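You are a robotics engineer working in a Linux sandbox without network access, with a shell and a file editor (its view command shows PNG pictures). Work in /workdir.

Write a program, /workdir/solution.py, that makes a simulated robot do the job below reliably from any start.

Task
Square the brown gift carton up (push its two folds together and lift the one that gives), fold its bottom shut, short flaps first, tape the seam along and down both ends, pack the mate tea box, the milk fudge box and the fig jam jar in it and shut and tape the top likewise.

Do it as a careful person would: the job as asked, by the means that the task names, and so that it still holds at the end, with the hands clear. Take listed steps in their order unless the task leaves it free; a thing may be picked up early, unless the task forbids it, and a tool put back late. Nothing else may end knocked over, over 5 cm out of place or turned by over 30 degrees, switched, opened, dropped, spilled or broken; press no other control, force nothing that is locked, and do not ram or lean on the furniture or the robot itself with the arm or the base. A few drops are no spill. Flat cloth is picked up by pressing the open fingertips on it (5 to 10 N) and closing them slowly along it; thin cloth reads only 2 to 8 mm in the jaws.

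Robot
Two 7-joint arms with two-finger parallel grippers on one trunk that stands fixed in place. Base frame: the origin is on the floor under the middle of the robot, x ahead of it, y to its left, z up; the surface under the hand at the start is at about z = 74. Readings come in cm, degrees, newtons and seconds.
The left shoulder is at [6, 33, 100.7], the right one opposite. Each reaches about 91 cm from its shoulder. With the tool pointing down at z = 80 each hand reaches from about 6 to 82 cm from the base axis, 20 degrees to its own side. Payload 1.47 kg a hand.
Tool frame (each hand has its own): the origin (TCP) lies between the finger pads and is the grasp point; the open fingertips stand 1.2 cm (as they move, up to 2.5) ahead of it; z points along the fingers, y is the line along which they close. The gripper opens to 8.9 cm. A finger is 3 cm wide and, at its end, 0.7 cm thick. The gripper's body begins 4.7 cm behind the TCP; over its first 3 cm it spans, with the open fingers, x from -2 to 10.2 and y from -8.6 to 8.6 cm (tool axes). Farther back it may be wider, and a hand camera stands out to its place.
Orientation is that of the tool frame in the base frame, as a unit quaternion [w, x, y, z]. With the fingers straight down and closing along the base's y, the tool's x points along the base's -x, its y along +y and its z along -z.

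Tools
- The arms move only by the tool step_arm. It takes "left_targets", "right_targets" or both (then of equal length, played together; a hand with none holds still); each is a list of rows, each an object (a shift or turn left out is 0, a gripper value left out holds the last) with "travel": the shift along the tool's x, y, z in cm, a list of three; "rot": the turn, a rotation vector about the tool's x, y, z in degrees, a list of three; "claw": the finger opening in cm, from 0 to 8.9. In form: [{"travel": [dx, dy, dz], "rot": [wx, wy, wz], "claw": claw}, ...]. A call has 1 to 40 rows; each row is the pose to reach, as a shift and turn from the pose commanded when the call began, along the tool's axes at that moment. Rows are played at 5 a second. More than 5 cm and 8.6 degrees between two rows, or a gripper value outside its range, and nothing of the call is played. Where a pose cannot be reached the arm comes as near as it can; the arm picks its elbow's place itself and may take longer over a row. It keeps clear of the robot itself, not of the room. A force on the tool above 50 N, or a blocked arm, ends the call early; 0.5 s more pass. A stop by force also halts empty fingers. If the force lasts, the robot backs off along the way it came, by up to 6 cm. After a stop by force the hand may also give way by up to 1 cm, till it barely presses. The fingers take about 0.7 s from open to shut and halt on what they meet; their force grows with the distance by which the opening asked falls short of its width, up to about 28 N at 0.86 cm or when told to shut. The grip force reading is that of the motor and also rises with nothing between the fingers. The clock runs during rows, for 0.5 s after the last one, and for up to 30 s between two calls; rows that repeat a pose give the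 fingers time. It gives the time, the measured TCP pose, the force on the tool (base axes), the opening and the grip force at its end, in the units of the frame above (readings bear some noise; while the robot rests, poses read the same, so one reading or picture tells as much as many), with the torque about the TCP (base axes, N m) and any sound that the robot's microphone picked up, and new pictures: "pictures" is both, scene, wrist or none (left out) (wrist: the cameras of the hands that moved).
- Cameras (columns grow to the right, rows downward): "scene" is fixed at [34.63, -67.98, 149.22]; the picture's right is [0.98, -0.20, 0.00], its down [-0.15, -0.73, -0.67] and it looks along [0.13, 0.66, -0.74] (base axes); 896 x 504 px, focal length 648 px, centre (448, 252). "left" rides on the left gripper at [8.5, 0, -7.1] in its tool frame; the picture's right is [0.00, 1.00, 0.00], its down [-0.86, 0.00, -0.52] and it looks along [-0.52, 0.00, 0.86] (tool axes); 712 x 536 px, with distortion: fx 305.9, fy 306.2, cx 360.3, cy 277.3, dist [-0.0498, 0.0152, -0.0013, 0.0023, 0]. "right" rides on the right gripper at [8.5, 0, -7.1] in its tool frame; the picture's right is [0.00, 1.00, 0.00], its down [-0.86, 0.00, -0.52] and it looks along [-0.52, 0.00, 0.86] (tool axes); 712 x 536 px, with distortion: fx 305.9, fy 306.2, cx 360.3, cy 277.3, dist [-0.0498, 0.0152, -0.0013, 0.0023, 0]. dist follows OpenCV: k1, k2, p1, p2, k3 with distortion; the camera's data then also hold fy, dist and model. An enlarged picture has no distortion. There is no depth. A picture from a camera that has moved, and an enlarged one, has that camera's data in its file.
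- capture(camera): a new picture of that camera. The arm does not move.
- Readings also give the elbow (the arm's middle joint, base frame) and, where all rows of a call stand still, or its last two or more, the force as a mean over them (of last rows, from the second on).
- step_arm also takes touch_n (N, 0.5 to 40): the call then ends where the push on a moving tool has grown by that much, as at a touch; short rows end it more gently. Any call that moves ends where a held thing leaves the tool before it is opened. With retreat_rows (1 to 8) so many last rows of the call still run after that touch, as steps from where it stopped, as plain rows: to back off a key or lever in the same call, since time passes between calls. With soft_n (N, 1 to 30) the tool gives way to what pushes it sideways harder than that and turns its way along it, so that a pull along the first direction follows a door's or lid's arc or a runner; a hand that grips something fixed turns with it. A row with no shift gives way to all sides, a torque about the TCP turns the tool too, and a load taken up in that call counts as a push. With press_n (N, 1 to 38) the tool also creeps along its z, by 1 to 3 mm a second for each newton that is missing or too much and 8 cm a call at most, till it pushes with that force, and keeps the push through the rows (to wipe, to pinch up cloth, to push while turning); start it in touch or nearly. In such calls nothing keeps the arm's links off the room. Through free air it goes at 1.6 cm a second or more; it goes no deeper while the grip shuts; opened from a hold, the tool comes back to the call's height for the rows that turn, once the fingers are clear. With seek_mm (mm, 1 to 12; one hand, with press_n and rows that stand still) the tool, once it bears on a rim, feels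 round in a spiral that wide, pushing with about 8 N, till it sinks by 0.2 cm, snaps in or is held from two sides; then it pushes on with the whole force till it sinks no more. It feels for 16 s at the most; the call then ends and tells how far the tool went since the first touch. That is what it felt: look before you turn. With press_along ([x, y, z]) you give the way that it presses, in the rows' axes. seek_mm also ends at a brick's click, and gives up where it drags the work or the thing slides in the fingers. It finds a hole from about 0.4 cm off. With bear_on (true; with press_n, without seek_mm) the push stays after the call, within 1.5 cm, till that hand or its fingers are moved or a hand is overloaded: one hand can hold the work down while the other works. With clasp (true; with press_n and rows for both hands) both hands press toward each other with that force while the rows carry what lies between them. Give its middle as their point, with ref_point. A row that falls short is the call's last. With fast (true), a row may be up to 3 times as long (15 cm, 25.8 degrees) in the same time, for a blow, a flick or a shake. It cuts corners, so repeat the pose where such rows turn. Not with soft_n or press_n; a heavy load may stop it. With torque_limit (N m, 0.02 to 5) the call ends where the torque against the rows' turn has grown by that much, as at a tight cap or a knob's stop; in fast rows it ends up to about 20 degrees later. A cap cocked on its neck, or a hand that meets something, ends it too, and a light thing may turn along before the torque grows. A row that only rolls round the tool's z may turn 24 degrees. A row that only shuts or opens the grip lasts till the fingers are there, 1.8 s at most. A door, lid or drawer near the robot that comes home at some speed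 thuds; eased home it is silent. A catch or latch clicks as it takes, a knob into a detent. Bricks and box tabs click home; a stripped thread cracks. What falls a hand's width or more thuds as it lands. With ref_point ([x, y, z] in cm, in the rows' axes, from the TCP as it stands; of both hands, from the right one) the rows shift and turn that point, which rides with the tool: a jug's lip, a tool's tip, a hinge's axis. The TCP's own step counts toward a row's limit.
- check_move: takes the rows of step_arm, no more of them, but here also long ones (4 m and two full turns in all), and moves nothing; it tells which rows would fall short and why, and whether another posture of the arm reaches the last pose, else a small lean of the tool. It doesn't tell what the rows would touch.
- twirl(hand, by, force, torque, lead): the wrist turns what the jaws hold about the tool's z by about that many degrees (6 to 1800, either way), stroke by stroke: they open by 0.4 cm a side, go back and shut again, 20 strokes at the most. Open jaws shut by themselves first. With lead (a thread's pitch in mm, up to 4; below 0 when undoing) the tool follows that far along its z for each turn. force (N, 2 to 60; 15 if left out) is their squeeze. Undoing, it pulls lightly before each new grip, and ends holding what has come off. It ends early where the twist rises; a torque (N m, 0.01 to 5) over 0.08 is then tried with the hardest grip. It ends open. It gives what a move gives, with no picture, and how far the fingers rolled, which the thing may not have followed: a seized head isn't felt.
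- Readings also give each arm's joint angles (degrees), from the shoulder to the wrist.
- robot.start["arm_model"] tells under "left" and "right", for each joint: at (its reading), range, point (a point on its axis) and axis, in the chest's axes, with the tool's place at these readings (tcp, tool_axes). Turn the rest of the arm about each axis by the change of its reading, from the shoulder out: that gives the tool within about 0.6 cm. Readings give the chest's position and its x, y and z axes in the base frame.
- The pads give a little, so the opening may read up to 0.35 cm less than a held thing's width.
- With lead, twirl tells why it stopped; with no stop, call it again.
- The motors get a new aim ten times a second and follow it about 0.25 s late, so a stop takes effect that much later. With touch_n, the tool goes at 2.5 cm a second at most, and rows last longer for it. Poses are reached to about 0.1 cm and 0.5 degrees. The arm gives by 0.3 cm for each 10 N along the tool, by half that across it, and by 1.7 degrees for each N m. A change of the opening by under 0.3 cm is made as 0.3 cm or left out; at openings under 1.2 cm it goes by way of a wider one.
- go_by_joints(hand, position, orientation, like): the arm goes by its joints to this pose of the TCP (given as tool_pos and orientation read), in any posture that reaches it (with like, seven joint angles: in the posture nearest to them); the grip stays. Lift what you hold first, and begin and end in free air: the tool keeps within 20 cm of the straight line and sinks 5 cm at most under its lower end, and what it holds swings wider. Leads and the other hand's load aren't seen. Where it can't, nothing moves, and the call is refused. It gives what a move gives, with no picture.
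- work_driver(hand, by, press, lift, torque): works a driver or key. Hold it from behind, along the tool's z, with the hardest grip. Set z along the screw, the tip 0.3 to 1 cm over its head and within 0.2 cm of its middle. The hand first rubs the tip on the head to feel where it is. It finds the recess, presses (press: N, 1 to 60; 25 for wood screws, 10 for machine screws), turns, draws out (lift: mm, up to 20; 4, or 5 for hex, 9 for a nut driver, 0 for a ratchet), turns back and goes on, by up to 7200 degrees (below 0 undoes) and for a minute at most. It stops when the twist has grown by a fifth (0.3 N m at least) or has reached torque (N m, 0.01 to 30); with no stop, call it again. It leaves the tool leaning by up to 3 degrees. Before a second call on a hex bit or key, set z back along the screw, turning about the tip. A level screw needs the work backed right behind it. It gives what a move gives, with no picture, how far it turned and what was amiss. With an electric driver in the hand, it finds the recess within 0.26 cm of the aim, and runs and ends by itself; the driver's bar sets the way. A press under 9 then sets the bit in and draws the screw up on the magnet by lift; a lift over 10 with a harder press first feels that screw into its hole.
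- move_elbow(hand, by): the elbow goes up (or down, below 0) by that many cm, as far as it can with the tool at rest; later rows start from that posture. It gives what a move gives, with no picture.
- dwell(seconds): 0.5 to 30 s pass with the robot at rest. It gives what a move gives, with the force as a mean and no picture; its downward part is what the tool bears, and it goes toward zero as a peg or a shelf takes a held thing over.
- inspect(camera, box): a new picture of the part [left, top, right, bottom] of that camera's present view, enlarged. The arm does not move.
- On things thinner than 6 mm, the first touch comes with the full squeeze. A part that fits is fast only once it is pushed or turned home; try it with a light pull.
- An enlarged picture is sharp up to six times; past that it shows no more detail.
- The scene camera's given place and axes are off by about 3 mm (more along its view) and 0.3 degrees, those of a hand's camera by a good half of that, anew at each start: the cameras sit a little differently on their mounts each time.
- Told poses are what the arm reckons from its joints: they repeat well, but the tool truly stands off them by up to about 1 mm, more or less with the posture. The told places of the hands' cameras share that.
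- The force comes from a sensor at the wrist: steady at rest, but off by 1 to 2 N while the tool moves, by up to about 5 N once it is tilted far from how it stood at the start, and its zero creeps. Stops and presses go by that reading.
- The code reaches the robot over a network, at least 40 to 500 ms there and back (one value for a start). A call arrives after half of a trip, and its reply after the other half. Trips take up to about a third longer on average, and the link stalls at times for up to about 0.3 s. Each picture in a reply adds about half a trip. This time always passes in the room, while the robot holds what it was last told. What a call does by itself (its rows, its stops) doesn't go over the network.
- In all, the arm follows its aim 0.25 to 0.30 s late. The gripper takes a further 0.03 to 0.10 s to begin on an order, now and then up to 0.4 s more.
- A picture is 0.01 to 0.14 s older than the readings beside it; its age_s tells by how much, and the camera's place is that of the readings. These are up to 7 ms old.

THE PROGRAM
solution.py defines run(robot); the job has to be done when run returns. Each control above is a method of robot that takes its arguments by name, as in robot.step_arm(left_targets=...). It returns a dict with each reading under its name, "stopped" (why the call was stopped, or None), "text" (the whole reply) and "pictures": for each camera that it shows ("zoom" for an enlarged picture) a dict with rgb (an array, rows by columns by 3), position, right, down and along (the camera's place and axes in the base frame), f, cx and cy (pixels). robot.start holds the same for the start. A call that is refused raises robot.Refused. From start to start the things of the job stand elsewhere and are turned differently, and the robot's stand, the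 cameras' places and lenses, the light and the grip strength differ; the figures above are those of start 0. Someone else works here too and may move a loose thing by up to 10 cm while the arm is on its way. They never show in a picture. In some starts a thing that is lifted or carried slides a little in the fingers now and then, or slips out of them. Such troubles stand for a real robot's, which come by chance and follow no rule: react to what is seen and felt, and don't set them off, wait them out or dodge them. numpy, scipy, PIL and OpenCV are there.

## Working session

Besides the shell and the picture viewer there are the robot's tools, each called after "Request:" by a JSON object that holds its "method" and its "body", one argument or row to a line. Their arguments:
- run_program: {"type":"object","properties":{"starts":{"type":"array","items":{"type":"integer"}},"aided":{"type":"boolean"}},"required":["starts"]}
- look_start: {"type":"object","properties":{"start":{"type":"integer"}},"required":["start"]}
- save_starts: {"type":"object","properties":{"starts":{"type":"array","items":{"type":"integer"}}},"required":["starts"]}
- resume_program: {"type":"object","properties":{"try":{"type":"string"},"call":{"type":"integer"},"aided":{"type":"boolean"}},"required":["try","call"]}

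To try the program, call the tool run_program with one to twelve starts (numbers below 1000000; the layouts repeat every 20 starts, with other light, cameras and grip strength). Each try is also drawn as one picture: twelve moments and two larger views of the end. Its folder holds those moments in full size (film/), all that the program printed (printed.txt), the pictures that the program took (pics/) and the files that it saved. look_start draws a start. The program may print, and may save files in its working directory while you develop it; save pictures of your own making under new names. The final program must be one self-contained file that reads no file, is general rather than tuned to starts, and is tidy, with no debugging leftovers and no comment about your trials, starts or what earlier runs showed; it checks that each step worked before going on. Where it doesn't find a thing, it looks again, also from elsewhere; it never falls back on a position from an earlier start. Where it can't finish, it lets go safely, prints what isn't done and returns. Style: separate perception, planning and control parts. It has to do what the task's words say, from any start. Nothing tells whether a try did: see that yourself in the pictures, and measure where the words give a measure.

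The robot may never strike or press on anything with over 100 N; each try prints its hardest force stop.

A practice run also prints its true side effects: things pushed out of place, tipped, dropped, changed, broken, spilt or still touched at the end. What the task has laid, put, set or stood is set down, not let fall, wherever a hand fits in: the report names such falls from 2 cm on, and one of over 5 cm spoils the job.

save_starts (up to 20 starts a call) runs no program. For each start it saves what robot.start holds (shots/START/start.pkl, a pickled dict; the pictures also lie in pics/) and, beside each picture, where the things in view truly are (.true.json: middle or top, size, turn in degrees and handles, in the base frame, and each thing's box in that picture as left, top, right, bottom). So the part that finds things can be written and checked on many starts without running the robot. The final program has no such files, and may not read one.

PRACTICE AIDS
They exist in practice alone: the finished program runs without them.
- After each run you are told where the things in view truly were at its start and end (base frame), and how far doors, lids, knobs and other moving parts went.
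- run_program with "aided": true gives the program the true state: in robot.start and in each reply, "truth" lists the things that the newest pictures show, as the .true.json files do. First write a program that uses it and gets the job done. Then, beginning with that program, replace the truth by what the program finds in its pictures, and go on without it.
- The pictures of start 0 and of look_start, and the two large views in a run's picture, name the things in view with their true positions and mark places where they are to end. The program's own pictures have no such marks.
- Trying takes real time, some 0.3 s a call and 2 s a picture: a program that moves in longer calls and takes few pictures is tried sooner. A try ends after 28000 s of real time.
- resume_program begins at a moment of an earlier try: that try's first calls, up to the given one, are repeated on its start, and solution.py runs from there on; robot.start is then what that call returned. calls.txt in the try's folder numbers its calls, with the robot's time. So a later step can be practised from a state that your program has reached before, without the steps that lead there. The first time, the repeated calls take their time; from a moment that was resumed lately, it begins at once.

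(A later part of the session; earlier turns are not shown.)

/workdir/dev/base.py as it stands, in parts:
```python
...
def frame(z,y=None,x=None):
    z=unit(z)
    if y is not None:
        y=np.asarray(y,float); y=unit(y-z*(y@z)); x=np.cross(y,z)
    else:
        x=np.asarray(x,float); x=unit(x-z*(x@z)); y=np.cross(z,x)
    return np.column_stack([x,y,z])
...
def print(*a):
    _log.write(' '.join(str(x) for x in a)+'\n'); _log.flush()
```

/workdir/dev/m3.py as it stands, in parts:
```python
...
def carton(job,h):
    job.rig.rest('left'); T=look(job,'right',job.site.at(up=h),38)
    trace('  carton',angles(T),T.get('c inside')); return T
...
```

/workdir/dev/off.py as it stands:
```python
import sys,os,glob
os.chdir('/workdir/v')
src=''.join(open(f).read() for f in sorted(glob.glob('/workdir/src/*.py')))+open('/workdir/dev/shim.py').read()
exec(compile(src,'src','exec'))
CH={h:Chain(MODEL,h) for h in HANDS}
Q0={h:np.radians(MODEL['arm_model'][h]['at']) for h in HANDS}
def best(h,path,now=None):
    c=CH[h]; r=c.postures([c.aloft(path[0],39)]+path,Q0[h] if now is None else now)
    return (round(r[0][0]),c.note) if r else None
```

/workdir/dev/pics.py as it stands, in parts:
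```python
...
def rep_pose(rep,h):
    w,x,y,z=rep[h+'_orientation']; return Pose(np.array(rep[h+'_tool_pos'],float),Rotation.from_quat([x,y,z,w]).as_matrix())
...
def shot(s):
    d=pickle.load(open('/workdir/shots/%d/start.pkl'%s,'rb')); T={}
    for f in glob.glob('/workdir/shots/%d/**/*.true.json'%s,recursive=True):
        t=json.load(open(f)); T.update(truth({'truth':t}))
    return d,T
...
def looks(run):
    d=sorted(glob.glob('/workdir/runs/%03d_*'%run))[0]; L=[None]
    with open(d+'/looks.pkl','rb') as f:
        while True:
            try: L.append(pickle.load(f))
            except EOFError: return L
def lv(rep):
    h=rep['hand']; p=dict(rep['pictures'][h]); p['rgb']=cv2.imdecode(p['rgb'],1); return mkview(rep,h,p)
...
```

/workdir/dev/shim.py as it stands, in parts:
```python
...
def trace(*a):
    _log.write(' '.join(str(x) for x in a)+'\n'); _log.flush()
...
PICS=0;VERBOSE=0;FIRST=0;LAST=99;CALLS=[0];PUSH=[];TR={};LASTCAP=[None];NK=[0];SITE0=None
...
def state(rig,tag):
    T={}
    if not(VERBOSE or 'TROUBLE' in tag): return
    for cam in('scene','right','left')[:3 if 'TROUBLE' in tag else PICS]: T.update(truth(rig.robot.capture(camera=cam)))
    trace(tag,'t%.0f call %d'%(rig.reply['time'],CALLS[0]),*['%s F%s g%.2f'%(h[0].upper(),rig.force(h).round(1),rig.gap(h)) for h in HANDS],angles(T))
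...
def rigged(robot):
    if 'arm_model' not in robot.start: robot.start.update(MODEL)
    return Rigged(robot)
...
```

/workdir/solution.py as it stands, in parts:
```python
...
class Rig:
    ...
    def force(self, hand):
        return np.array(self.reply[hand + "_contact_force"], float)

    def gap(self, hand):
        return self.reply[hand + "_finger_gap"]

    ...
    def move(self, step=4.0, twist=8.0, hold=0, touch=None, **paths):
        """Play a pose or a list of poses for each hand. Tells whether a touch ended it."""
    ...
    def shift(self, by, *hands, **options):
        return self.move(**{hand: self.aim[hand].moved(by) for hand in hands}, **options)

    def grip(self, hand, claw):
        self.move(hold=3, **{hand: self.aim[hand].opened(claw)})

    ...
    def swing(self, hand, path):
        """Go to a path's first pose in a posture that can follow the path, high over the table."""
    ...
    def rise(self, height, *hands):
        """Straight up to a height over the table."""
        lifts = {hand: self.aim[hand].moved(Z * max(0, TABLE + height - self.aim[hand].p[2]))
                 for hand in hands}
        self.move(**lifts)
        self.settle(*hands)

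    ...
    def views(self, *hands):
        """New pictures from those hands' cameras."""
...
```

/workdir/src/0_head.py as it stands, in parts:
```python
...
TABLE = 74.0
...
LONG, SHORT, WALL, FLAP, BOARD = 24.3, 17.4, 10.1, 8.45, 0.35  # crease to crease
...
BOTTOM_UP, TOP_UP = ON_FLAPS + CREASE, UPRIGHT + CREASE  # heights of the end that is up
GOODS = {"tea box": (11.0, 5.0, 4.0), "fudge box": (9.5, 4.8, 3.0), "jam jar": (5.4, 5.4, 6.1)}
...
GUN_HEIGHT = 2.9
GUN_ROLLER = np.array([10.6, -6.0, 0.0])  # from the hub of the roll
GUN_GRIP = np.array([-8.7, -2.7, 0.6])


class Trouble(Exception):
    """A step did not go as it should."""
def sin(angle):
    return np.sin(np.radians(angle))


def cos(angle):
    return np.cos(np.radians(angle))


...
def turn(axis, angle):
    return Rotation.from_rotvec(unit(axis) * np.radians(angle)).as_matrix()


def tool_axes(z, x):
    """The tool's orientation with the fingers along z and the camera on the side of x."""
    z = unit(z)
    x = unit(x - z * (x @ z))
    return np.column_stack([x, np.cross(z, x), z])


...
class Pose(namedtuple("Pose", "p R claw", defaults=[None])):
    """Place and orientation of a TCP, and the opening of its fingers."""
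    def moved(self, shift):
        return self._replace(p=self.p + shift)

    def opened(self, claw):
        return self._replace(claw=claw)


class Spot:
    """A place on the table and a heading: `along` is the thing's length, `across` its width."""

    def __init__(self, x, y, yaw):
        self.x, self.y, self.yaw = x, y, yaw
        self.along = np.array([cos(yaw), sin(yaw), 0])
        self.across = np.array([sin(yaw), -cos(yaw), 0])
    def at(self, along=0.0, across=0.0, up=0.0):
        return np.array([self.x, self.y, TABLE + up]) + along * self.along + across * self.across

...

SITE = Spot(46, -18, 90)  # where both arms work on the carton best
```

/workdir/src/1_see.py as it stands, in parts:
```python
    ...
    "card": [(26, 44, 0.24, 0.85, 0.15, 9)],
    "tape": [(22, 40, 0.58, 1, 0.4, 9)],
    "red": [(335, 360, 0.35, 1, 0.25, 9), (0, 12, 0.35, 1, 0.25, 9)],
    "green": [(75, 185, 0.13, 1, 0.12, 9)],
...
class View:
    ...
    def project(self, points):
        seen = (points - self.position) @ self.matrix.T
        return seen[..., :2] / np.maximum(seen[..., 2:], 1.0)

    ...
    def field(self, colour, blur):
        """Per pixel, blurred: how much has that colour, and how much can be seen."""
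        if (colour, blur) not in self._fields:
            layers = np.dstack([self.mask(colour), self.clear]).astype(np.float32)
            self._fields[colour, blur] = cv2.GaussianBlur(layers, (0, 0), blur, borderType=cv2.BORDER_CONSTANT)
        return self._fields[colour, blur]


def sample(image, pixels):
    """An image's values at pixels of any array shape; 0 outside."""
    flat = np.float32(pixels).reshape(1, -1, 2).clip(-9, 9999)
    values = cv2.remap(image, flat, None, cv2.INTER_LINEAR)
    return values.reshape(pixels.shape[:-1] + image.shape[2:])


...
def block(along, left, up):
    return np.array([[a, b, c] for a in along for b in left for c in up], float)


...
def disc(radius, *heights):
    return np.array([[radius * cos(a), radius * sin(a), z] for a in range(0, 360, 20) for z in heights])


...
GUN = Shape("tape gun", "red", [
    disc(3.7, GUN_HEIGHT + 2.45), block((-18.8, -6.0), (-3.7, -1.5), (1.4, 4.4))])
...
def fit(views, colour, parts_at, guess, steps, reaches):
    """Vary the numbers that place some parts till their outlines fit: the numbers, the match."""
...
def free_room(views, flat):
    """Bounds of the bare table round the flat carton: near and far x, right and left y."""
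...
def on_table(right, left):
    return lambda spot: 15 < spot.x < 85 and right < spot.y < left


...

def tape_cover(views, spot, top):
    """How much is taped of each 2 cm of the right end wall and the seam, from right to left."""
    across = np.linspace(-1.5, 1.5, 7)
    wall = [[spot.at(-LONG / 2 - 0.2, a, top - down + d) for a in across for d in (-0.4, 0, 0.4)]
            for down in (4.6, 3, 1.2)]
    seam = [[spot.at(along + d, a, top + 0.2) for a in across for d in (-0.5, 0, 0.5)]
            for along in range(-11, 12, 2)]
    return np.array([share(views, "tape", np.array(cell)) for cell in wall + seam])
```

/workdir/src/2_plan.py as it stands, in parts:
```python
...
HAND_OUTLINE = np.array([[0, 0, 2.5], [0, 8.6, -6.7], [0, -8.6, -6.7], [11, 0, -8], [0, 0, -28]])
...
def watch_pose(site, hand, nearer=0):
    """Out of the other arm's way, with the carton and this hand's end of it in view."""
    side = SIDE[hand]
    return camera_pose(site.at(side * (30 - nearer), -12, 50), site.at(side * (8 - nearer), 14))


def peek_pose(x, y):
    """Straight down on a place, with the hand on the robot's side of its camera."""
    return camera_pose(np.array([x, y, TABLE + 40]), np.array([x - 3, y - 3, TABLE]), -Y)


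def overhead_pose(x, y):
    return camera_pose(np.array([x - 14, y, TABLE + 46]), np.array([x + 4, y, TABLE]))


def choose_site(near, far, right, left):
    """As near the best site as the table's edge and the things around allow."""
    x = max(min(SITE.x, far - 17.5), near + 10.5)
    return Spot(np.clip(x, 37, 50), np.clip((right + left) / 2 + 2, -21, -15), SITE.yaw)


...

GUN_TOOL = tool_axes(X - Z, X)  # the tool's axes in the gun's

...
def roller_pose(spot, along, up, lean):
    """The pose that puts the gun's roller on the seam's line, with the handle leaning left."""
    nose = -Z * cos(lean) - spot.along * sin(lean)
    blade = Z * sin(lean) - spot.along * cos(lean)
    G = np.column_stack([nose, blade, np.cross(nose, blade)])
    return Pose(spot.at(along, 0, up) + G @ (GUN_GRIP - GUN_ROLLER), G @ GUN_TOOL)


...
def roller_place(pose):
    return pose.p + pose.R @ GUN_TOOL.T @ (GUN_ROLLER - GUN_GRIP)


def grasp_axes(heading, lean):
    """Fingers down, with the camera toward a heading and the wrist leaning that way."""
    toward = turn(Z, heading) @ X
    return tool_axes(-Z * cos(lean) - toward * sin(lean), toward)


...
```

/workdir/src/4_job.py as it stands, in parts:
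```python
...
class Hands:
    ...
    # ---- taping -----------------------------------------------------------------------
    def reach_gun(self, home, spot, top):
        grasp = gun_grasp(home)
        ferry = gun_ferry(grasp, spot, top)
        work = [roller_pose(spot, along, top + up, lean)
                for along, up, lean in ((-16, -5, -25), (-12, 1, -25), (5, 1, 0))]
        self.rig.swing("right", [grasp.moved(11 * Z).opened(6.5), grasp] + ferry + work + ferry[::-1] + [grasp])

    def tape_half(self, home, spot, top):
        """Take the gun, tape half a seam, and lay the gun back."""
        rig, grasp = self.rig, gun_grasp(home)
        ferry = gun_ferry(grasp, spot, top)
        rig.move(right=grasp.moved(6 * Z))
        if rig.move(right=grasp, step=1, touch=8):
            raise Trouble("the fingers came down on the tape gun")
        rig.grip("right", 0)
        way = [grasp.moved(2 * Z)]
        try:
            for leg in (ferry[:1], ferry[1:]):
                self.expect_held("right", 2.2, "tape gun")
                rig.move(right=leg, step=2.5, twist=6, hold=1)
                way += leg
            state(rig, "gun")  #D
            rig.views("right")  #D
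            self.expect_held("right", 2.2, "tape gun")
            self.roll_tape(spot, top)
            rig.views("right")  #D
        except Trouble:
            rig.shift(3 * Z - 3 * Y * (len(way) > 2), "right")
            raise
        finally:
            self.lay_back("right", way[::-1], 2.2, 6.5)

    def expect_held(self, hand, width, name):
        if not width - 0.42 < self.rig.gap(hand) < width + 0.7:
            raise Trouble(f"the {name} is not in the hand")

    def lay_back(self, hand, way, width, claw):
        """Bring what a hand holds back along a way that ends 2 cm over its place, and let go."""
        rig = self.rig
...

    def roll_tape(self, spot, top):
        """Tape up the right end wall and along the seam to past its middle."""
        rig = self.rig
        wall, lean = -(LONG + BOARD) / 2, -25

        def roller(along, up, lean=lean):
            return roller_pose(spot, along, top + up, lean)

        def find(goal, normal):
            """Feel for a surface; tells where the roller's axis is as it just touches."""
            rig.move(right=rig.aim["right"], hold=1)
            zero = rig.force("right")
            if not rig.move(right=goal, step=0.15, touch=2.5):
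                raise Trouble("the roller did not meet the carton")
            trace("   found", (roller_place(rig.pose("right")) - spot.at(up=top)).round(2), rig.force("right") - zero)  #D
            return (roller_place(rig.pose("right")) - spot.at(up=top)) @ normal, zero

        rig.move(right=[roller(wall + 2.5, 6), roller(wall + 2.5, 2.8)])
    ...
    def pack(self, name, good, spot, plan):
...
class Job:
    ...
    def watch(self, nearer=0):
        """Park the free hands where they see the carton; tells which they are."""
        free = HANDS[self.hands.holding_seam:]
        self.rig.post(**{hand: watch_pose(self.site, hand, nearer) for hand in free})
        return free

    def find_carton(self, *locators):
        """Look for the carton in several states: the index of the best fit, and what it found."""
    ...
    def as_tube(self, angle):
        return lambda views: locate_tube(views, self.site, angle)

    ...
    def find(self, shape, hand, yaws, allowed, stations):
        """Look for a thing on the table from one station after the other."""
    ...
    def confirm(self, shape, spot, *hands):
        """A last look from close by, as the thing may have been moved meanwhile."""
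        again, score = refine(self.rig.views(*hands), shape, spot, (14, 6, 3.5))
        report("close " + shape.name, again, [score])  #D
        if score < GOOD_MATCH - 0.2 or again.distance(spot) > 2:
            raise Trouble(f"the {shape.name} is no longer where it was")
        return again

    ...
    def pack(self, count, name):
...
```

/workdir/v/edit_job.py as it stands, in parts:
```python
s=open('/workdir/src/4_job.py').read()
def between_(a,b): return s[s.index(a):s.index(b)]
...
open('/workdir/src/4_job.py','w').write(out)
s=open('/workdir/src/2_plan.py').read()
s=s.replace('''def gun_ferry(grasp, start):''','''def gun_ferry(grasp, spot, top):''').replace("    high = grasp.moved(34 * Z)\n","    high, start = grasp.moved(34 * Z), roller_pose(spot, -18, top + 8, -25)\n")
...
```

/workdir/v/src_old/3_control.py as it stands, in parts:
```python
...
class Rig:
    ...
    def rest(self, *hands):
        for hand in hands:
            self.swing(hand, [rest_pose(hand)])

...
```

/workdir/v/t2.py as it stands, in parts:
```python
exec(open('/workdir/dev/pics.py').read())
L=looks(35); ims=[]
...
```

```bash
cd /workdir; cat > logs.sh <<'E'
#!/bin/bash
# usage: logs.sh [run number] : logs of all starts of a run
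n=${1:-$(ls -d /workdir/runs/* | tail -1 | sed -E 's/.*\/([0-9]+)_.*/\1/')}
for d in /workdir/runs/$(printf %03d $((10#$n)))_*; do echo "## $d"; cat $d/log.txt | sed -E 's/ [lrfb][bt]-?0\b//g; s/ +/ /g; s/\[ /[/g'; done
E
chmod +x logs.sh; ./logs.sh | grep -v '#[0-9]' | cut -c1-170
```

```text
## /workdir/runs/037_start1
 table t32 [-0.03 0.06 -0.44] [8.66 2.7 1.98] 0.86 2.2 28.1 [-0.06, -0.09, -0.12] 0
 low t34 [-0. 0.11 -0.28] [8.69 2.7 2. ] 0.86 2.2 27.8 [-0.13, 0.29, 0.01] 0
 low+10 t46 [-0.02 0.11 -0.13] [8.68 2.7 1.98] 0.86 2.2 27.9 [-0.13, 0.27, 0.0] 0
 there t58 [0.08 -0.03 -0.41] [8.77 2.7 1.88] 0.82 2.2 28.1 [-0.06, 0.1, 0.03] 90
 back t71 [-0.07 0.25 0.08] [8.64 2.7 2.09] 0.84 2.2 27.9 [-0.13, 0.34, 0.02] 0
 table t108 [0.16 0.13 -0.69] [8.84 2.7 2.08] 0.86 2.2 27.5 [-0.07, -0.28, 0.02] 0
 low t110 [0.22 -0.09 -1.34] [8.88 2.7 1.97] 0.84 2.2 27.2 [-0.15, 0.28, 0.01] 0
 there t123 [0.32 -0.12 -1.37] [8.97 2.7 1.94] 0.74 2.2 28.4 [-0.04, 0.08, 0.06] 89
 back t135 [0.21 0.08 -0.89] [8.88 2.7 2.06] 0.86 2.2 28.0 [-0.12, 0.33, 0.05] 0
 table t172 [-0.05 -0.07 -1.06] [8.61 2.7 1.94] 0.83 2.2 28.1 [0.01, -0.19, -0.06] 0
 low t174 [-0.02 -0.09 -1. ] [8.65 2.7 1.92] 0.85 2.2 28.1 [-0.12, 0.32, 0.05] 0
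 there t187 [-0.01 -0.16 -0.96] [8.66 2.7 1.84] 0.76 2.2 27.7 [-0.06, 0.05, 0.02] 90
 back t200 [-0.06 0.04 -0.76] [8.61 2.7 2. ] 0.86 2.2 27.9 [-0.12, 0.25, 0.02] 0
 table t236 [0.06 0.23 -0.06] [8.76 2.7 2.09] 0.86 2.2 27.8 [0.06, -0.04, 0.11] 0
 low t239 [0.1 0.16 -0.56] [8.78 2.7 2.09] 0.86 2.2 27.9 [-0.09, 0.31, 0.07] 0
 there t251 [0.14 -0. -0.81] [8.81 2.7 1.97] 0.8 2.2 28.4 [0.0, 0.06, 0.07] 90
 back t264 [-0.05 0.29 0.32] [8.66 2.7 2.09] 0.82 2.2 28.2 [-0.09, 0.3, 0.04] 0
## /workdir/runs/037_start2
 table t33 [-0.2 0.47 0.41] [8.52 2.7 2.26] 0.84 2.2 28.1 [0.07, 0.02, -0.09] 0
 low t35 [-0.22 0.5 0.61] [8.5 2.7 2.26] 0.83 2.2 27.8 [-0.11, 0.28, 0.02] 1
 low+10 t47 [-0.24 0.58 0.96] [8.49 2.7 2.28] 0.81 2.2 28.0 [-0.1, 0.24, 0.03] 0
 there t58 [-0.08 0.42 0.35] [8.63 2.7 2.22] 0.84 2.2 27.9 [-0.02, -0.08, -0.02] 91
 back t69 [-0.23 0.75 2.79] [8.55 2.7 2.18] 0.76 2.2 28.0 [-0.1, 0.28, 0.04] 2
 table t106 [-0.44 0.66 1.19] [8.3 2.7 2.33] 0.78 2.2 28.0 [0.06, 0.01, -0.06] 0
 low t108 [-0.5 0.71 1.32] [8.24 2.7 2.36] 0.75 2.2 27.8 [-0.12, 0.31, 0.03] 1
 there t119 [-0.13 0.46 3.55] [8.67 2.7 1.77] 0.85 2.2 28.3 [-0.06, 0.03, -0.01] 94
 back t130 [-0.33 0.81 4.81] [8.49 2.7 1.92] 0.76 2.2 27.9 [-0.17, 0.27, -0.02] 3
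 table t166 [-0.21 0.43 0.51] [8.5 2.7 2.2] 0.84 2.2 28.0 [-0.17, -0.11, -0.07] 0
 low t168 [-0.2 0.36 0.23] [8.51 2.7 2.18] 0.86 2.2 27.8 [-0.18, 0.22, -0.03] 0
 there t180 [-0.13 0.46 0.57] [8.59 2.7 2.22] 0.84 2.2 27.6 [-0.01, -0.05, 0.01] 91
 back t192 [-0.31 0.66 1.43] [8.43 2.7 2.29] 0.73 2.2 28.1 [-0.18, 0.23, -0.05] 0
 table t227 [-0.22 0.51 0.53] [8.5 2.7 2.28] 0.82 2.2 27.5 [0.04, -0.21, -0.02] 0
 low t229 [-0.03 0.27 -0.95] [8.64 2.7 2.26] 0.87 2.2 27.6 [-0.11, 0.23, 0.01] 0
 there t240 [-0.07 0.43 0.24] [8.64 2.7 2.24] 0.84 2.2 28.0 [-0.06, 0.01, -0.03] 90
 back t252 [-0.28 0.7 1.43] [8.46 2.7 2.33] 0.73 2.2 28.1 [-0.17, 0.26, -0.03] 0
## /workdir/runs/037_start3
 table t33 [-0.02 -0.28 -1.49] [8.62 2.7 1.79] 0.82 2.19 28.0 [-0.15, -0.36, 0.08] 0
 low t35 [0.05 -0.28 -1.72] [8.69 2.7 1.83] 0.81 2.19 28.0 [-0.13, 0.15, 0.01] 0
 low+10 t46 [0.04 -0.34 -1.85] [8.67 2.7 1.79] 0.8 2.19 28.1 [-0.14, 0.13, 0.0] 0
 there t58 [0.05 -0.39 -1.88] [8.68 2.7 1.75] 0.71 2.19 28.3 [-0.07, -0.11, 0.01] 90
 back t69 [0.03 -0.28 -1.67] [8.68 2.7 1.82] 0.8 2.19 27.4 [-0.17, 0.15, -0.01] 0
 table t103 [0.22 -0.48 -2.37] [8.83 2.7 1.73] 0.76 2.19 27.8 [0.02, 0.15, 0.03] 0
 low t105 [0.23 -0.51 -2.6 ] [8.83 2.7 1.73] 0.74 2.19 27.6 [-0.17, 0.13, -0.01] 0
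 there t117 [0.29 -0.56 -2.38] [8.9 2.7 1.65] 0.64 2.19 28.2 [-0.06, -0.18, 0.0] 90
 back t128 [0.22 -0.38 -1.69] [8.86 2.7 1.73] 0.79 2.19 28.3 [-0.18, 0.11, -0.02] 0
 table t164 [-0.14 -0.32 -1.45] [8.51 2.7 1.74] 0.81 2.19 27.5 [-0.04, 0.1, -0.08] 0
 low t165 [0.07 -1.65 6.47] [8.92 2.7 -0.79] 0.79 2.19 27.7 [-0.19, -0.15, -0.07] 9
 there t177 [0.14 -1.64 6.57] [9. 2.7 -0.8] 0.76 2.19 27.6 [-0.05, -0.06, 0.02] 98
TROUBLE a move was stopped: stopped in row 40 (right hand): the held thing left the tool; the commanded pose is now the measured one z97.1 t186 call 83 L F[0.4 -0.5 0.7] 
TROUBLE the tape gun is not found z103.8 t212 call 105 L F[0.2 -0.5 0.6] g8.87 R F[0. 0.2 0.1] g8.87 RW2 BW178 | [41.0, -14.7, 74.2] y-81.0 t0
## /workdir/runs/037_start4
 table t27 [-0.01 0.23 -0.94] [8.66 2.7 2.23] 0.82 2.21 28.0 [-0.1, 0.11, 0.05] 0
 low t29 [0.04 0.14 -1.52] [8.69 2.7 2.22] 0.8 2.21 28.1 [-0.13, 0.29, 0.03] 0
 low+10 t40 [-0.02 0.28 -0.98] [8.65 2.7 2.28] 0.84 2.21 27.5 [-0.19, 0.27, -0.04] 0
 there t51 [0.12 0.34 -0.85] [8.79 2.7 2.32] 0.78 2.21 27.7 [-0.02, 0.04, 0.06] 90
 back t62 [-0.03 0.38 -0.65] [8.64 2.7 2.33] 0.86 2.21 28.0 [-0.14, 0.31, 0.0] 0
 table t97 [-0.13 0.36 -0.64] [8.55 2.7 2.3 ] 0.86 2.21 27.2 [0.01, -0.25, 0.03] 0
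 low t99 [-0.07 0.21 -1.29] [8.58 2.7 2.26] 0.82 2.21 28.2 [-0.14, 0.22, -0.01] 0
 there t110 [0.03 0.36 -0.49] [8.71 2.7 2.28] 0.79 2.21 27.4 [-0.04, 0.08, 0.05] 90
 back t122 [-0.07 0.21 -1.23] [8.59 2.7 2.24] 0.81 2.21 27.9 [-0.12, 0.33, 0.05] 0
 table t156 [-0.14 0.4 -0.74] [8.53 2.7 2.36] 0.86 2.21 28.0 [0.02, -0.01, 0.01] 0
 low t158 [-0.11 0.24 -1.23] [8.55 2.7 2.28] 0.83 2.21 28.1 [-0.15, 0.33, 0.0] 0
 there t169 [-0.04 0.46 -0.55] [8.64 2.7 2.39] 0.81 2.21 28.3 [-0.01, 0.05, 0.07] 90
 back t180 [-0.16 0.44 -0.45] [8.52 2.7 2.36] 0.86 2.21 27.6 [-0.11, 0.26, 0.04] 0
 table t215 [-0.02 0.27 -1.03] [8.64 2.7 2.28] 0.84 2.21 28.2 [0.06, 0.01, 0.07] 0
 low t217 [-0.05 0.36 -1.02] [8.62 2.7 2.36] 0.85 2.21 28.2 [-0.2, 0.34, -0.02] 0
 there t228 [0.07 0.42 -0.38] [8.76 2.7 2.32] 0.82 2.21 28.3 [-0.07, 0.06, 0.01] 90
 back t240 [-0.1 0.39 -0.49] [8.58 2.7 2.31] 0.86 2.21 28.0 [-0.13, 0.29, 0.03] 0
```

```bash
cd /workdir
python3 - <<'E'
import re
def sub(f,a,b,n=1):
    s=open(f).read(); assert s.count(a)>=1,(f,a); open(f,'w').write(s.replace(a,b) if n==0 else s.replace(a,b,n))
H='/workdir/src/0_head.py';S='/workdir/src/1_see.py';P='/workdir/src/2_plan.py';J='/workdir/src/4_job.py'
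sub(H,'''        return self._replace(claw=claw)
''','''        return self._replace(claw=claw)

    def carrying(self, other):
        """A pose given in this pose's axes, in the base frame."""
        return Pose(self.p + self.R @ other.p, self.R @ other.R)

    def inverse(self):
        return Pose(-self.R.T @ self.p, self.R.T)
''')
sub(H,'''GUN_GRIP = np.array([-8.7, -2.7, 0.6])
''','')
sub(H,'''SITE = Spot(46, -18, 90)''','''GUN_HOLD = Pose(np.array([-8.7, -2.7, 0.6]), tool_axes(X - Z, X))  # the TCP in the gun's axes
SITE = Spot(46, -18, 90)''')
s=open(P).read()
a=s.index('GUN_TOOL = '); b=s.index('def grasp_axes')
s=s[:a]+'''GUN_HULL = np.vstack([disc(5.3, -2.9, 2.9), disc(1.3, -2.9, 2.9) + GUN_ROLLER,
                      block((-18.8,), (-3.8, -1.6), (-1.6, 1.6))])


def gun_lying(spot):
    return Pose(spot.at(up=GUN_HEIGHT), turn(Z, spot.yaw))


def gun_on_seam(spot, along, up, lean):
    """The gun with its roller on the seam's line and its handle leaning left."""
    nose = -Z * cos(lean) - spot.along * sin(lean)
    blade = Z * sin(lean) - spot.along * cos(lean)
    G = np.column_stack([nose, blade, np.cross(nose, blade)])
    return Pose(spot.at(along, 0, up) - G @ GUN_ROLLER, G)


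def gun_ferry(home, spot, top):
    """The gun's way to the carton. It stays just over the table till it hangs nose down."""
    lying, way = gun_lying(home), []
    for angle in range(0, 181, 12):
        G = lying.R @ turn(X - Z, -angle)
        roller = lying.p + lying.R @ GUN_ROLLER - 6 * sin(angle / 2) * home.along
        hub = roller - G @ GUN_ROLLER
        hub[2] = TABLE + 0.7 - (GUN_HULL @ G[2]).min()
        way.append(Pose(hub, G))
    return way, [way[-1].moved((top - 2) * Z), gun_on_seam(spot, -18, top + 8, -25)]


def holding(hold, poses):
    """The TCP's poses for those of a thing that it holds."""
    return [pose.carrying(hold) for pose in poses]


'''+s[b:]
open(P,'w').write(s)
s=open(S).read()
a=s.index('def tape_cover')
s=s[:a]+'''def slid(hold, slide):
    """The hold on the gun after a slide along and across its handle and a turn between the pads."""
    return Pose(hold.p - [slide[0], 0, slide[1]], turn(Y, -slide[2]) @ hold.R)


def gun_seat(views, pose):
    """The gun's slide in the fingers as its hub shows it."""
    def hub(slide):
        gun = pose.carrying(slid(GUN_HOLD, slide).inverse())
        return [gun.p + disc(3.7, 2.45) @ gun.R.T]

    return fit(views, "red", hub, np.zeros(3), np.array([0.3, 0.3, 2]), (30, 14, 6, 2.5, 2.5))


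def tape_cover(views, spot, top):
    """For each 2 cm of the right end wall and the seam: how much redder than the card beside it."""
    def redness(cell, across):
        points = np.array([centre + a * spot.across for centre in cell for a in across])
        rgb = np.vstack([sample(view.rgb, view.project(points))[
            sample(view.field("card", 0.7), view.project(points))[:, 1] > 0.9] for view in views]) + 1e-3
        return np.median(np.log(rgb[:, 0] / rgb[:, 1])) if len(rgb) >= len(across) else np.nan

    wall = [[spot.at(-LONG / 2 - 0.2, 0, top - down + d) for d in (-0.4, 0, 0.4)] for down in (4.6, 3, 1.2)]
    seam = [[spot.at(along + d, 0, top + 0.2) for d in (-0.5, 0, 0.5)] for along in range(-11, 12, 2)]
    strip, beside = (-1.6, -1.2, -0.8, 0.8, 1.2, 1.6), (-5, -4.5, -4, 4, 4.5, 5)
    return np.nan_to_num([redness(cell, strip) - redness(cell, beside) for cell in wall + seam]) / 0.12
'''
open(S,'w').write(s)
sub(S,'''    "tape": [(22, 40, 0.58, 1, 0.4, 9)],\n''','')
s=open(J).read()
a=s.index('    def reach_gun'); b=s.index('    def expect_held')
s=s[:a]+'''    def reach_gun(self, home, spot, top):
        grasp = gun_lying(home).carrying(GUN_HOLD)
        raising, over = gun_ferry(home, spot, top)
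        work = [gun_on_seam(spot, along, top + up, lean)
                for along, up, lean in ((-16, -5, -25), (-12, 1, -25), (5, 1, 0))]
        there = raising[::3] + over
        self.rig.swing("right", [grasp.moved(11 * Z).opened(6.5), grasp]
                       + holding(GUN_HOLD, there + work + there[::-1]))

    def tape_half(self, home, spot, top):
        """Take the gun, tape half a seam, and lay the gun back."""
        rig, grasp = self.rig, gun_lying(home).carrying(GUN_HOLD)
        raising, over = gun_ferry(home, spot, top)
        rig.move(right=grasp.moved(6 * Z))
        if rig.move(right=grasp, step=1, touch=8):
            raise Trouble("the fingers came down on the tape gun")
        rig.grip("right", 0)
        first, _ = gun_seat(rig.views("right"), rig.pose("right"))

        def hold():
            self.expect_held("right", 2.2, "tape gun")
            seat, score = gun_seat(rig.views("right"), rig.pose("right"))
            trace("   seat", first.round(2), (seat - first).round(2), round(score, 2), [t['tilt'] for k, t in TR.items() if 'gun' in k])  #D
            return slid(GUN_HOLD, seat - first)

        rig.move(right=holding(GUN_HOLD, raising + over), step=2.5, twist=6, hold=1)
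        if TAPING: self.roll_tape(spot, top, hold())  #D
        else: hold()  #D
        rig.move(right=holding(hold(), over[::-1]), step=2.5, twist=6, hold=1)
        now = hold()
        rig.move(right=holding(now, raising[::-1]), step=2.5, twist=6, hold=1)
        hold()  #D
        rig.shift(-3 * Z, "right", step=0.15, touch=4)
        trace("   laid back", (rig.aim["right"].p - grasp.p).round(2), rig.gap("right"))  #D
        rig.grip("right", 6.5)
        rig.rise(12, "right")

'''+s[b:]
s=s.replace('def roll_tape(self, spot, top):','def roll_tape(self, spot, top, hold):')
s=s.replace('''            return roller_pose(spot, along, top + up, lean)
''','''            return gun_on_seam(spot, along, top + up, lean).carrying(hold)
''')
s=s.replace('''            trace("   found", (roller_place(rig.pose("right")) - spot.at(up=top)).round(2), rig.force("right") - zero)  #D
            return (roller_place(rig.pose("right")) - spot.at(up=top)) @ normal, zero
''','''            gun = rig.pose("right").carrying(hold.inverse())
            axis = gun.p + gun.R @ GUN_ROLLER - spot.at(up=top)
            trace("   found", axis.round(2), rig.force("right") - zero)  #D
            return axis @ normal, zero
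''')
open(J,'w').write(s)
sub('/workdir/dev/shim.py','PICS=0;','TAPING=1;PICS=0;')
E
cat > dev/g2.py <<'E'
TAPING=0
def run(robot):
    robot = rigged(robot)
    job = Job(robot); rig = job.rig; H = job.hands; top = BOTTOM_UP
    _, (sp, angle) = job.find_carton(job.as_tube(2))
    H.site = spot = choose_site(*free_room(job.seen, sp)); trace('site', spot, free_room(job.seen, sp))
    for k in range(5):
        try:
            stations = [watch_pose(job.site, "right"), overhead_pose(46, -56), peek_pose(58, -54)]
            home = job.find(GUN, "right", range(0, 360, 6), on_table(-80, -25), stations)
            H.reach_gun(home, spot, top)
            H.tape_half(job.confirm(GUN, home, "right"), spot, top)
        except Trouble as e:
            state(rig, 'TROUBLE %s z%.1f' % (e, rig.pose('right').p[2]))
            trace([(t['centre'], t['yaw'], t['tilt']) for k, t in TR.items() if 'gun' in k])
            rig.grip('right', 6.5); rig.rise(30, "right")
            if 'not found' in str(e): break
    job.watch()
    def stow(name, spot):
        pose = rig.pose('left')
        for k, t in TR.items():
            if name in k: trace('   in hand', (pose.R.T @ (t['centre'] - pose.p)).round(1), t['tilt'], rig.gap('left'), rig.reply['left_finger_force'])
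        raise Trouble('ok')
    H.stow = stow
    job.find_open = lambda top: (spot, 0)
    for name in list(GOODS) * 2:
        try:
            job.pack(0, name)
        except Trouble as e:
            if str(e) != 'ok':
                state(rig, 'TROUBLE %s z%.1f' % (e, rig.pose('left').p[2]))
                trace([(t['centre'], t['yaw'], t['tilt']) for k, t in TR.items() if name in k])
                rig.grip('left', 8.9); rig.rise(30, "left")
E
(cat src/*.py dev/shim.py dev/g2.py) > solution.py; python3 -m py_compile solution.py
cat > /tmp/a.py <<'E'
exec(open('/workdir/dev/pics.py').read())
L=looks(36)
for n in (15,20): print(tape_cover([lv(L[n])],Spot(45.85,-21.89,88.7),BOTTOM_UP).round(1))
for n in (18,19,41,42): print(gun_seat([lv(L[n])],rep_pose(L[n],'right')))
for home in (Spot(46,-57,10),Spot(66,-62,10),Spot(46,-47,10),Spot(66,-47,10),Spot(46,-62,10)):
  for spot in (Spot(46,-21,90),Spot(50,-15,90),Spot(38,-18,90)):
    top=BOTTOM_UP
    grasp = gun_lying(home).carrying(GUN_HOLD)
    raising, over = gun_ferry(home, spot, top)
    work = [gun_on_seam(spot, along, top + up, lean) for along, up, lean in ((-16, -5, -25), (-12, 1, -25), (5, 1, 0))]
    there = raising[::3] + over
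    print(home,spot,best('right',[grasp.moved(11*Z),grasp]+holding(GUN_HOLD,there+work+there[::-1])))
for g in raising+over:
    pts=g.p+GUN_HULL@g.R.T; t=g.carrying(GUN_HOLD); hp=t.p+HAND_OUTLINE@t.R.T
    print(t.p.round(1), pts.min(0).round(1), pts.max(0).round(1), hp.min(0).round(1),hp.max(0).round(1))
E
python3 /tmp/a.py
```

```text
[-0.   0.   0.  -0.  -0.  -0.  -0.  -0.1  0.  -0.  -0.  -0.   0.1  0.   0. ]
[1.9 2.  2.  1.2 1.1 1.  0.9 0.8 0.7 0.8 1.  0.  0.  0.  0. ]
(array([ 0.04, -0.36, -1.43]), 0.7387049794197083)
(array([ 0.14, -0.62, -1.76]), 0.6431677937507629)
(array([ 0.23, -0.14,  2.22]), 0.8174481391906738)
(array([ 0.45, -0.66,  0.92]), 0.6799161434173584)
(46.00 -57.00 10.0) (46.00 -21.00 90.0) (-115, '[-13.  -8.  -6.  -5. -59.  -0. -18.   0.] dip0 [ -53.    3.  -16.   99. -133.  -74.   90.] [-59.  35. -14. 133. -92. -52.  18.]')
(46.00 -57.00 10.0) (50.00 -15.00 90.0) (-117, '[-12.  -8.  -6.  -5. -58.  -0. -20.   0.] dip0 [ -64.    3.   -4.   98. -134.  -73.   91.] [-70.  34.  -4. 133. -95. -47.  18.]')
(46.00 -57.00 10.0) (38.00 -18.00 90.0) (-119, '[-16.  -8.  -6.  -4. -61.  -0. -17.   0.] dip0 [ -41.    3.  -28.   99. -132.  -74.   89.] [-48.  37. -26. 133. -88. -59.  17.]')
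(66.00 -62.00 10.0) (46.00 -21.00 90.0) None
(66.00 -62.00 10.0) (50.00 -15.00 90.0) None
(66.00 -62.00 10.0) (38.00 -18.00 90.0) None
(46.00 -47.00 10.0) (46.00 -21.00 90.0) (-109, '[-12.  -9.  -3.  -4. -58.  -0. -18.   0.] dip0 [ -55.  -12.   -4.  114. -135.  -67.   97.] [-49.  27. -17. 156. -74. -53.   0.]')
(46.00 -47.00 10.0) (50.00 -15.00 90.0) (-105, '[ -9.  -9.  -3.  -5. -53.  -0. -20.   0.] dip0 [ -64.  -12.    3.  114. -133.  -68.   95.] [-55.  26. -11. 156. -74. -50.  -1.]')
(46.00 -47.00 10.0) (38.00 -18.00 90.0) (-119, '[-17.  -9.  -4.  -4. -62.  -0. -17.   0.] dip0 [ -55.  -12.   -4.  114. -135.  -67.   97.] [-52.  27. -13. 156. -74. -51.  -1.]')
(66.00 -47.00 10.0) (46.00 -21.00 90.0) None
(66.00 -47.00 10.0) (50.00 -15.00 90.0) None
(66.00 -47.00 10.0) (38.00 -18.00 90.0) None
(46.00 -62.00 10.0) (46.00 -21.00 90.0) (-154, '[-25.  -7.  -9. -20. -64.  -0. -20.   0.] dip0 [ -68.   13.   -2.   86. -134.  -77.   91.] [ -87.   40.   13.  119. -114.  -41.   34.]')
(46.00 -62.00 10.0) (50.00 -15.00 90.0) (-150, '[-22.  -7.  -9. -20. -64.  -0. -19.   0.] dip0 [ -68.   13.   -2.   86. -134.  -77.   91.] [ -81.   39.    7.  119. -110.  -44.   31.]')
(46.00 -62.00 10.0) (38.00 -18.00 90.0) (-156, '[-28.  -8.  -9. -19. -68.  -0. -17.   0.] dip0 [ -46.   14.  -30.   87. -127.  -80.   86.] [-55.  41. -22. 121. -95. -59.  26.]')
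[ 37.9 -66.2  78.2] [ 27.8 -69.   74.7] [ 58.8 -56.7  80.5] [ 18.4 -75.5  76.4] [ 40.  -58.5  98. ]
[ 37.5 -69.1  79.4] [ 27.5 -73.6  74.7] [ 58.3 -58.3  82.2] [ 18.  -78.   77.7] [ 39.2 -61.9  99.2]
[ 37.5 -72.   80.7] [ 27.9 -78.1  74.7] [ 57.8 -60.1  83.4] [ 18.  -80.1  79. ] [ 39.3 -65.5 100.5]
[ 37.9 -74.7  82.1] [ 28.9 -82.1  74.7] [ 57.4 -62.1  84.5] [ 18.4 -81.7  80.3] [ 39.7 -68.2 101.9]
[ 38.7 -77.1  83.4] [ 30.4 -85.5  74.7] [ 57.1 -63.9  86.5] [ 19.2 -82.8  81.6] [ 40.5 -69.1 103.2]
[ 39.8 -79.1  84.6] [ 32.3 -88.2  74.7] [ 56.8 -63.9  88.6] [ 20.3 -83.3  82.9] [ 41.6 -70.1 104.4]
[ 41.2 -80.7  85.8] [ 34.6 -90.   74.7] [ 56.5 -63.9  90.7] [ 21.7 -84.1  84. ] [ 42.9 -70.9 105.6]
[ 42.7 -81.7  86.8] [ 37.1 -91.   74.7] [ 56.2 -64.   92.7] [ 23.2 -85.1  85.1] [ 44.4 -71.7 106.6]
[ 44.3 -82.1  87.7] [ 39.7 -91.4  74.7] [ 56.  -64.1  94.5] [ 24.8 -85.5  85.9] [ 46.1 -72.4 107.5]
[ 45.9 -81.9  88.4] [ 41.1 -90.9  74.7] [ 55.7 -64.2  96.1] [ 26.4 -86.4  86.6] [ 47.7 -73.  108.2]
[ 47.5 -81.1  89.3] [ 42.5 -89.4  74.7] [ 55.5 -64.5  97.8] [ 28.  -87.1  87.5] [ 49.2 -73.4 109.1]
[ 48.8 -79.8  90.9] [ 44.1 -87.   74.7] [ 55.3 -64.7 100.1] [ 29.3 -87.1  89.2] [ 50.6 -73.6 110.7]
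[ 50.  -78.   92.4] [ 45.8 -83.8  74.7] [ 55.  -65.1 102.1] [ 30.5 -86.3  90.6] [ 51.7 -71.3 112.2]
[ 50.8 -75.8  93.7] [ 47.5 -81.4  74.7] [ 54.7 -65.5 103.7] [ 31.3 -84.8  91.9] [ 52.6 -68.4 113.5]
[ 51.4 -73.2  94.6] [ 48.7 -80.   74.7] [ 55.  -65.7 104.8] [ 31.9 -82.5  92.7] [ 53.1 -65.5 114.4]
[ 51.6 -70.5  95.3] [ 48.5 -78.7  74.7] [ 56.4 -65.3 105.4] [ 32.1 -79.8  93.2] [ 53.3 -62.8 115.1]
[ 51.6 -70.5 112. ] [ 48.5 -78.7  91.4] [ 56.4 -65.3 122. ] [ 32.1 -79.8 109.8] [ 53.3 -62.8 131.7]
[ 37.4 -47.1 116.7] [ 35.1 -52.4  99.4] [ 40.9 -34.7 126.4] [ 17.6 -56.9 114.8] [ 39.2 -41.4 134.7]
```

```bash
cd /workdir && python3 - <<'E'
P='/workdir/src/2_plan.py'
s=open(P).read()
a=s.index('def gun_ferry'); b=s.index('def holding')
s=s[:a]+'''def gun_ferry(home, spot, top):
    """The gun's way to the carton. It stays just over the table till it hangs nose down."""
    start, way = gun_lying(home).carrying(GUN_HOLD).p, []
    end = np.array([np.clip(start[0] - 6, 36, 48), spot.y - 37, 0])
    for angle in range(0, 181, 12):
        G = turn(Z, home.yaw * (1 - angle / 180)) @ turn(X - Z, -angle)
        hub = start + (end - start) * min(1, angle / 72) - G @ GUN_HOLD.p
        hub[2] = TABLE + 0.7 - (GUN_HULL @ G[2]).min()
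        way.append(Pose(hub, G))
    return way, [way[-1].moved((top - 2) * Z), gun_on_seam(spot, -18, top + 8, -25)]


'''+s[b:]
open(P,'w').write(s)
E
cat > /tmp/a.py <<'E'
exec(open('/workdir/dev/pics.py').read())
for s in range(20):
    d,T=shot(s)
    g=T.get('red tape gun'); l=T.get('leaflet'); c=T['c']
    if s==0 or (l and s<5): print(l)
    if not g: print(s,'no gun', l and l['centre']); continue
    t=Spot(*g['centre'][:2],g['yaw']); home=Spot(*t.at(3.5,-1)[:2],t.yaw)
    spot=Spot(46,-19,90); top=BOTTOM_UP
    grasp = gun_lying(home).carrying(GUN_HOLD)
    raising, over = gun_ferry(home, spot, top)
    work = [gun_on_seam(spot, along, top + up, lean) for along, up, lean in ((-16, -5, -25), (-12, 1, -25), (5, 1, 0))]
    there = raising[::3] + over
    pts=np.vstack([q.p+GUN_HULL@q.R.T for q in raising]); cl=None
    if l:
        L=Spot(*l['centre'][:2],l['yaw']); o=pts-L.at(); cl=np.maximum(np.abs(o@L.along)-21,np.abs(o@L.across)-9.5).min().round(1)
    print(s,home,'leaf',cl,'ymax',pts[:,1].max().round(1),best('right',[grasp.moved(11*Z),grasp]+holding(GUN_HOLD,there+work+there[::-1])))
E
python3 /tmp/a.py
```

```text
None
0 no gun None
1 no gun None
2 no gun None
3 no gun None
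{'name': 'leaflet', 'centre': [75.9, -24.5, 87.3], 'size': [42.0, 19.3, 26.5], 'yaw': -76.0, 'tilt': 0, 'foot_top_z': [74.0, 100.5], 'box': [-4, 316, 297, 530]}
4 (51.17 -57.01 10.0) leaf 11.0 ymax -38.8 (-105, '[-10.  -8.  -4.  -2. -56.  -0. -18.   0.] dip0 [ -42.    8.  -21.   92. -131.  -71.   95.] [-47.  38. -20. 128. -86. -54.  23.]')
5 no gun None
6 no gun None
7 no gun None
8 no gun None
9 (46.17 -52.01 10.0) leaf 7.7 ymax -38.8 (-106, '[-10.  -9.  -3.  -3. -57.  -0. -18.   0.] dip0 [ -59.   -6.   -5.  108. -134.  -70.   93.] [-60.  30. -10. 145. -84. -49.   8.]')
10 no gun [66.1, -16.9, 87.3]
11 no gun [77.8, -4.7, 87.3]
12 no gun None
13 no gun None
14 no gun None
15 no gun None
16 no gun None
17 no gun None
18 no gun None
19 no gun [73.2, -9.1, 87.3]
```

```bash
cd /workdir && (cat src/*.py dev/shim.py dev/g2.py) > solution.py; python3 -m py_compile solution.py
```

```text
(no output)
```

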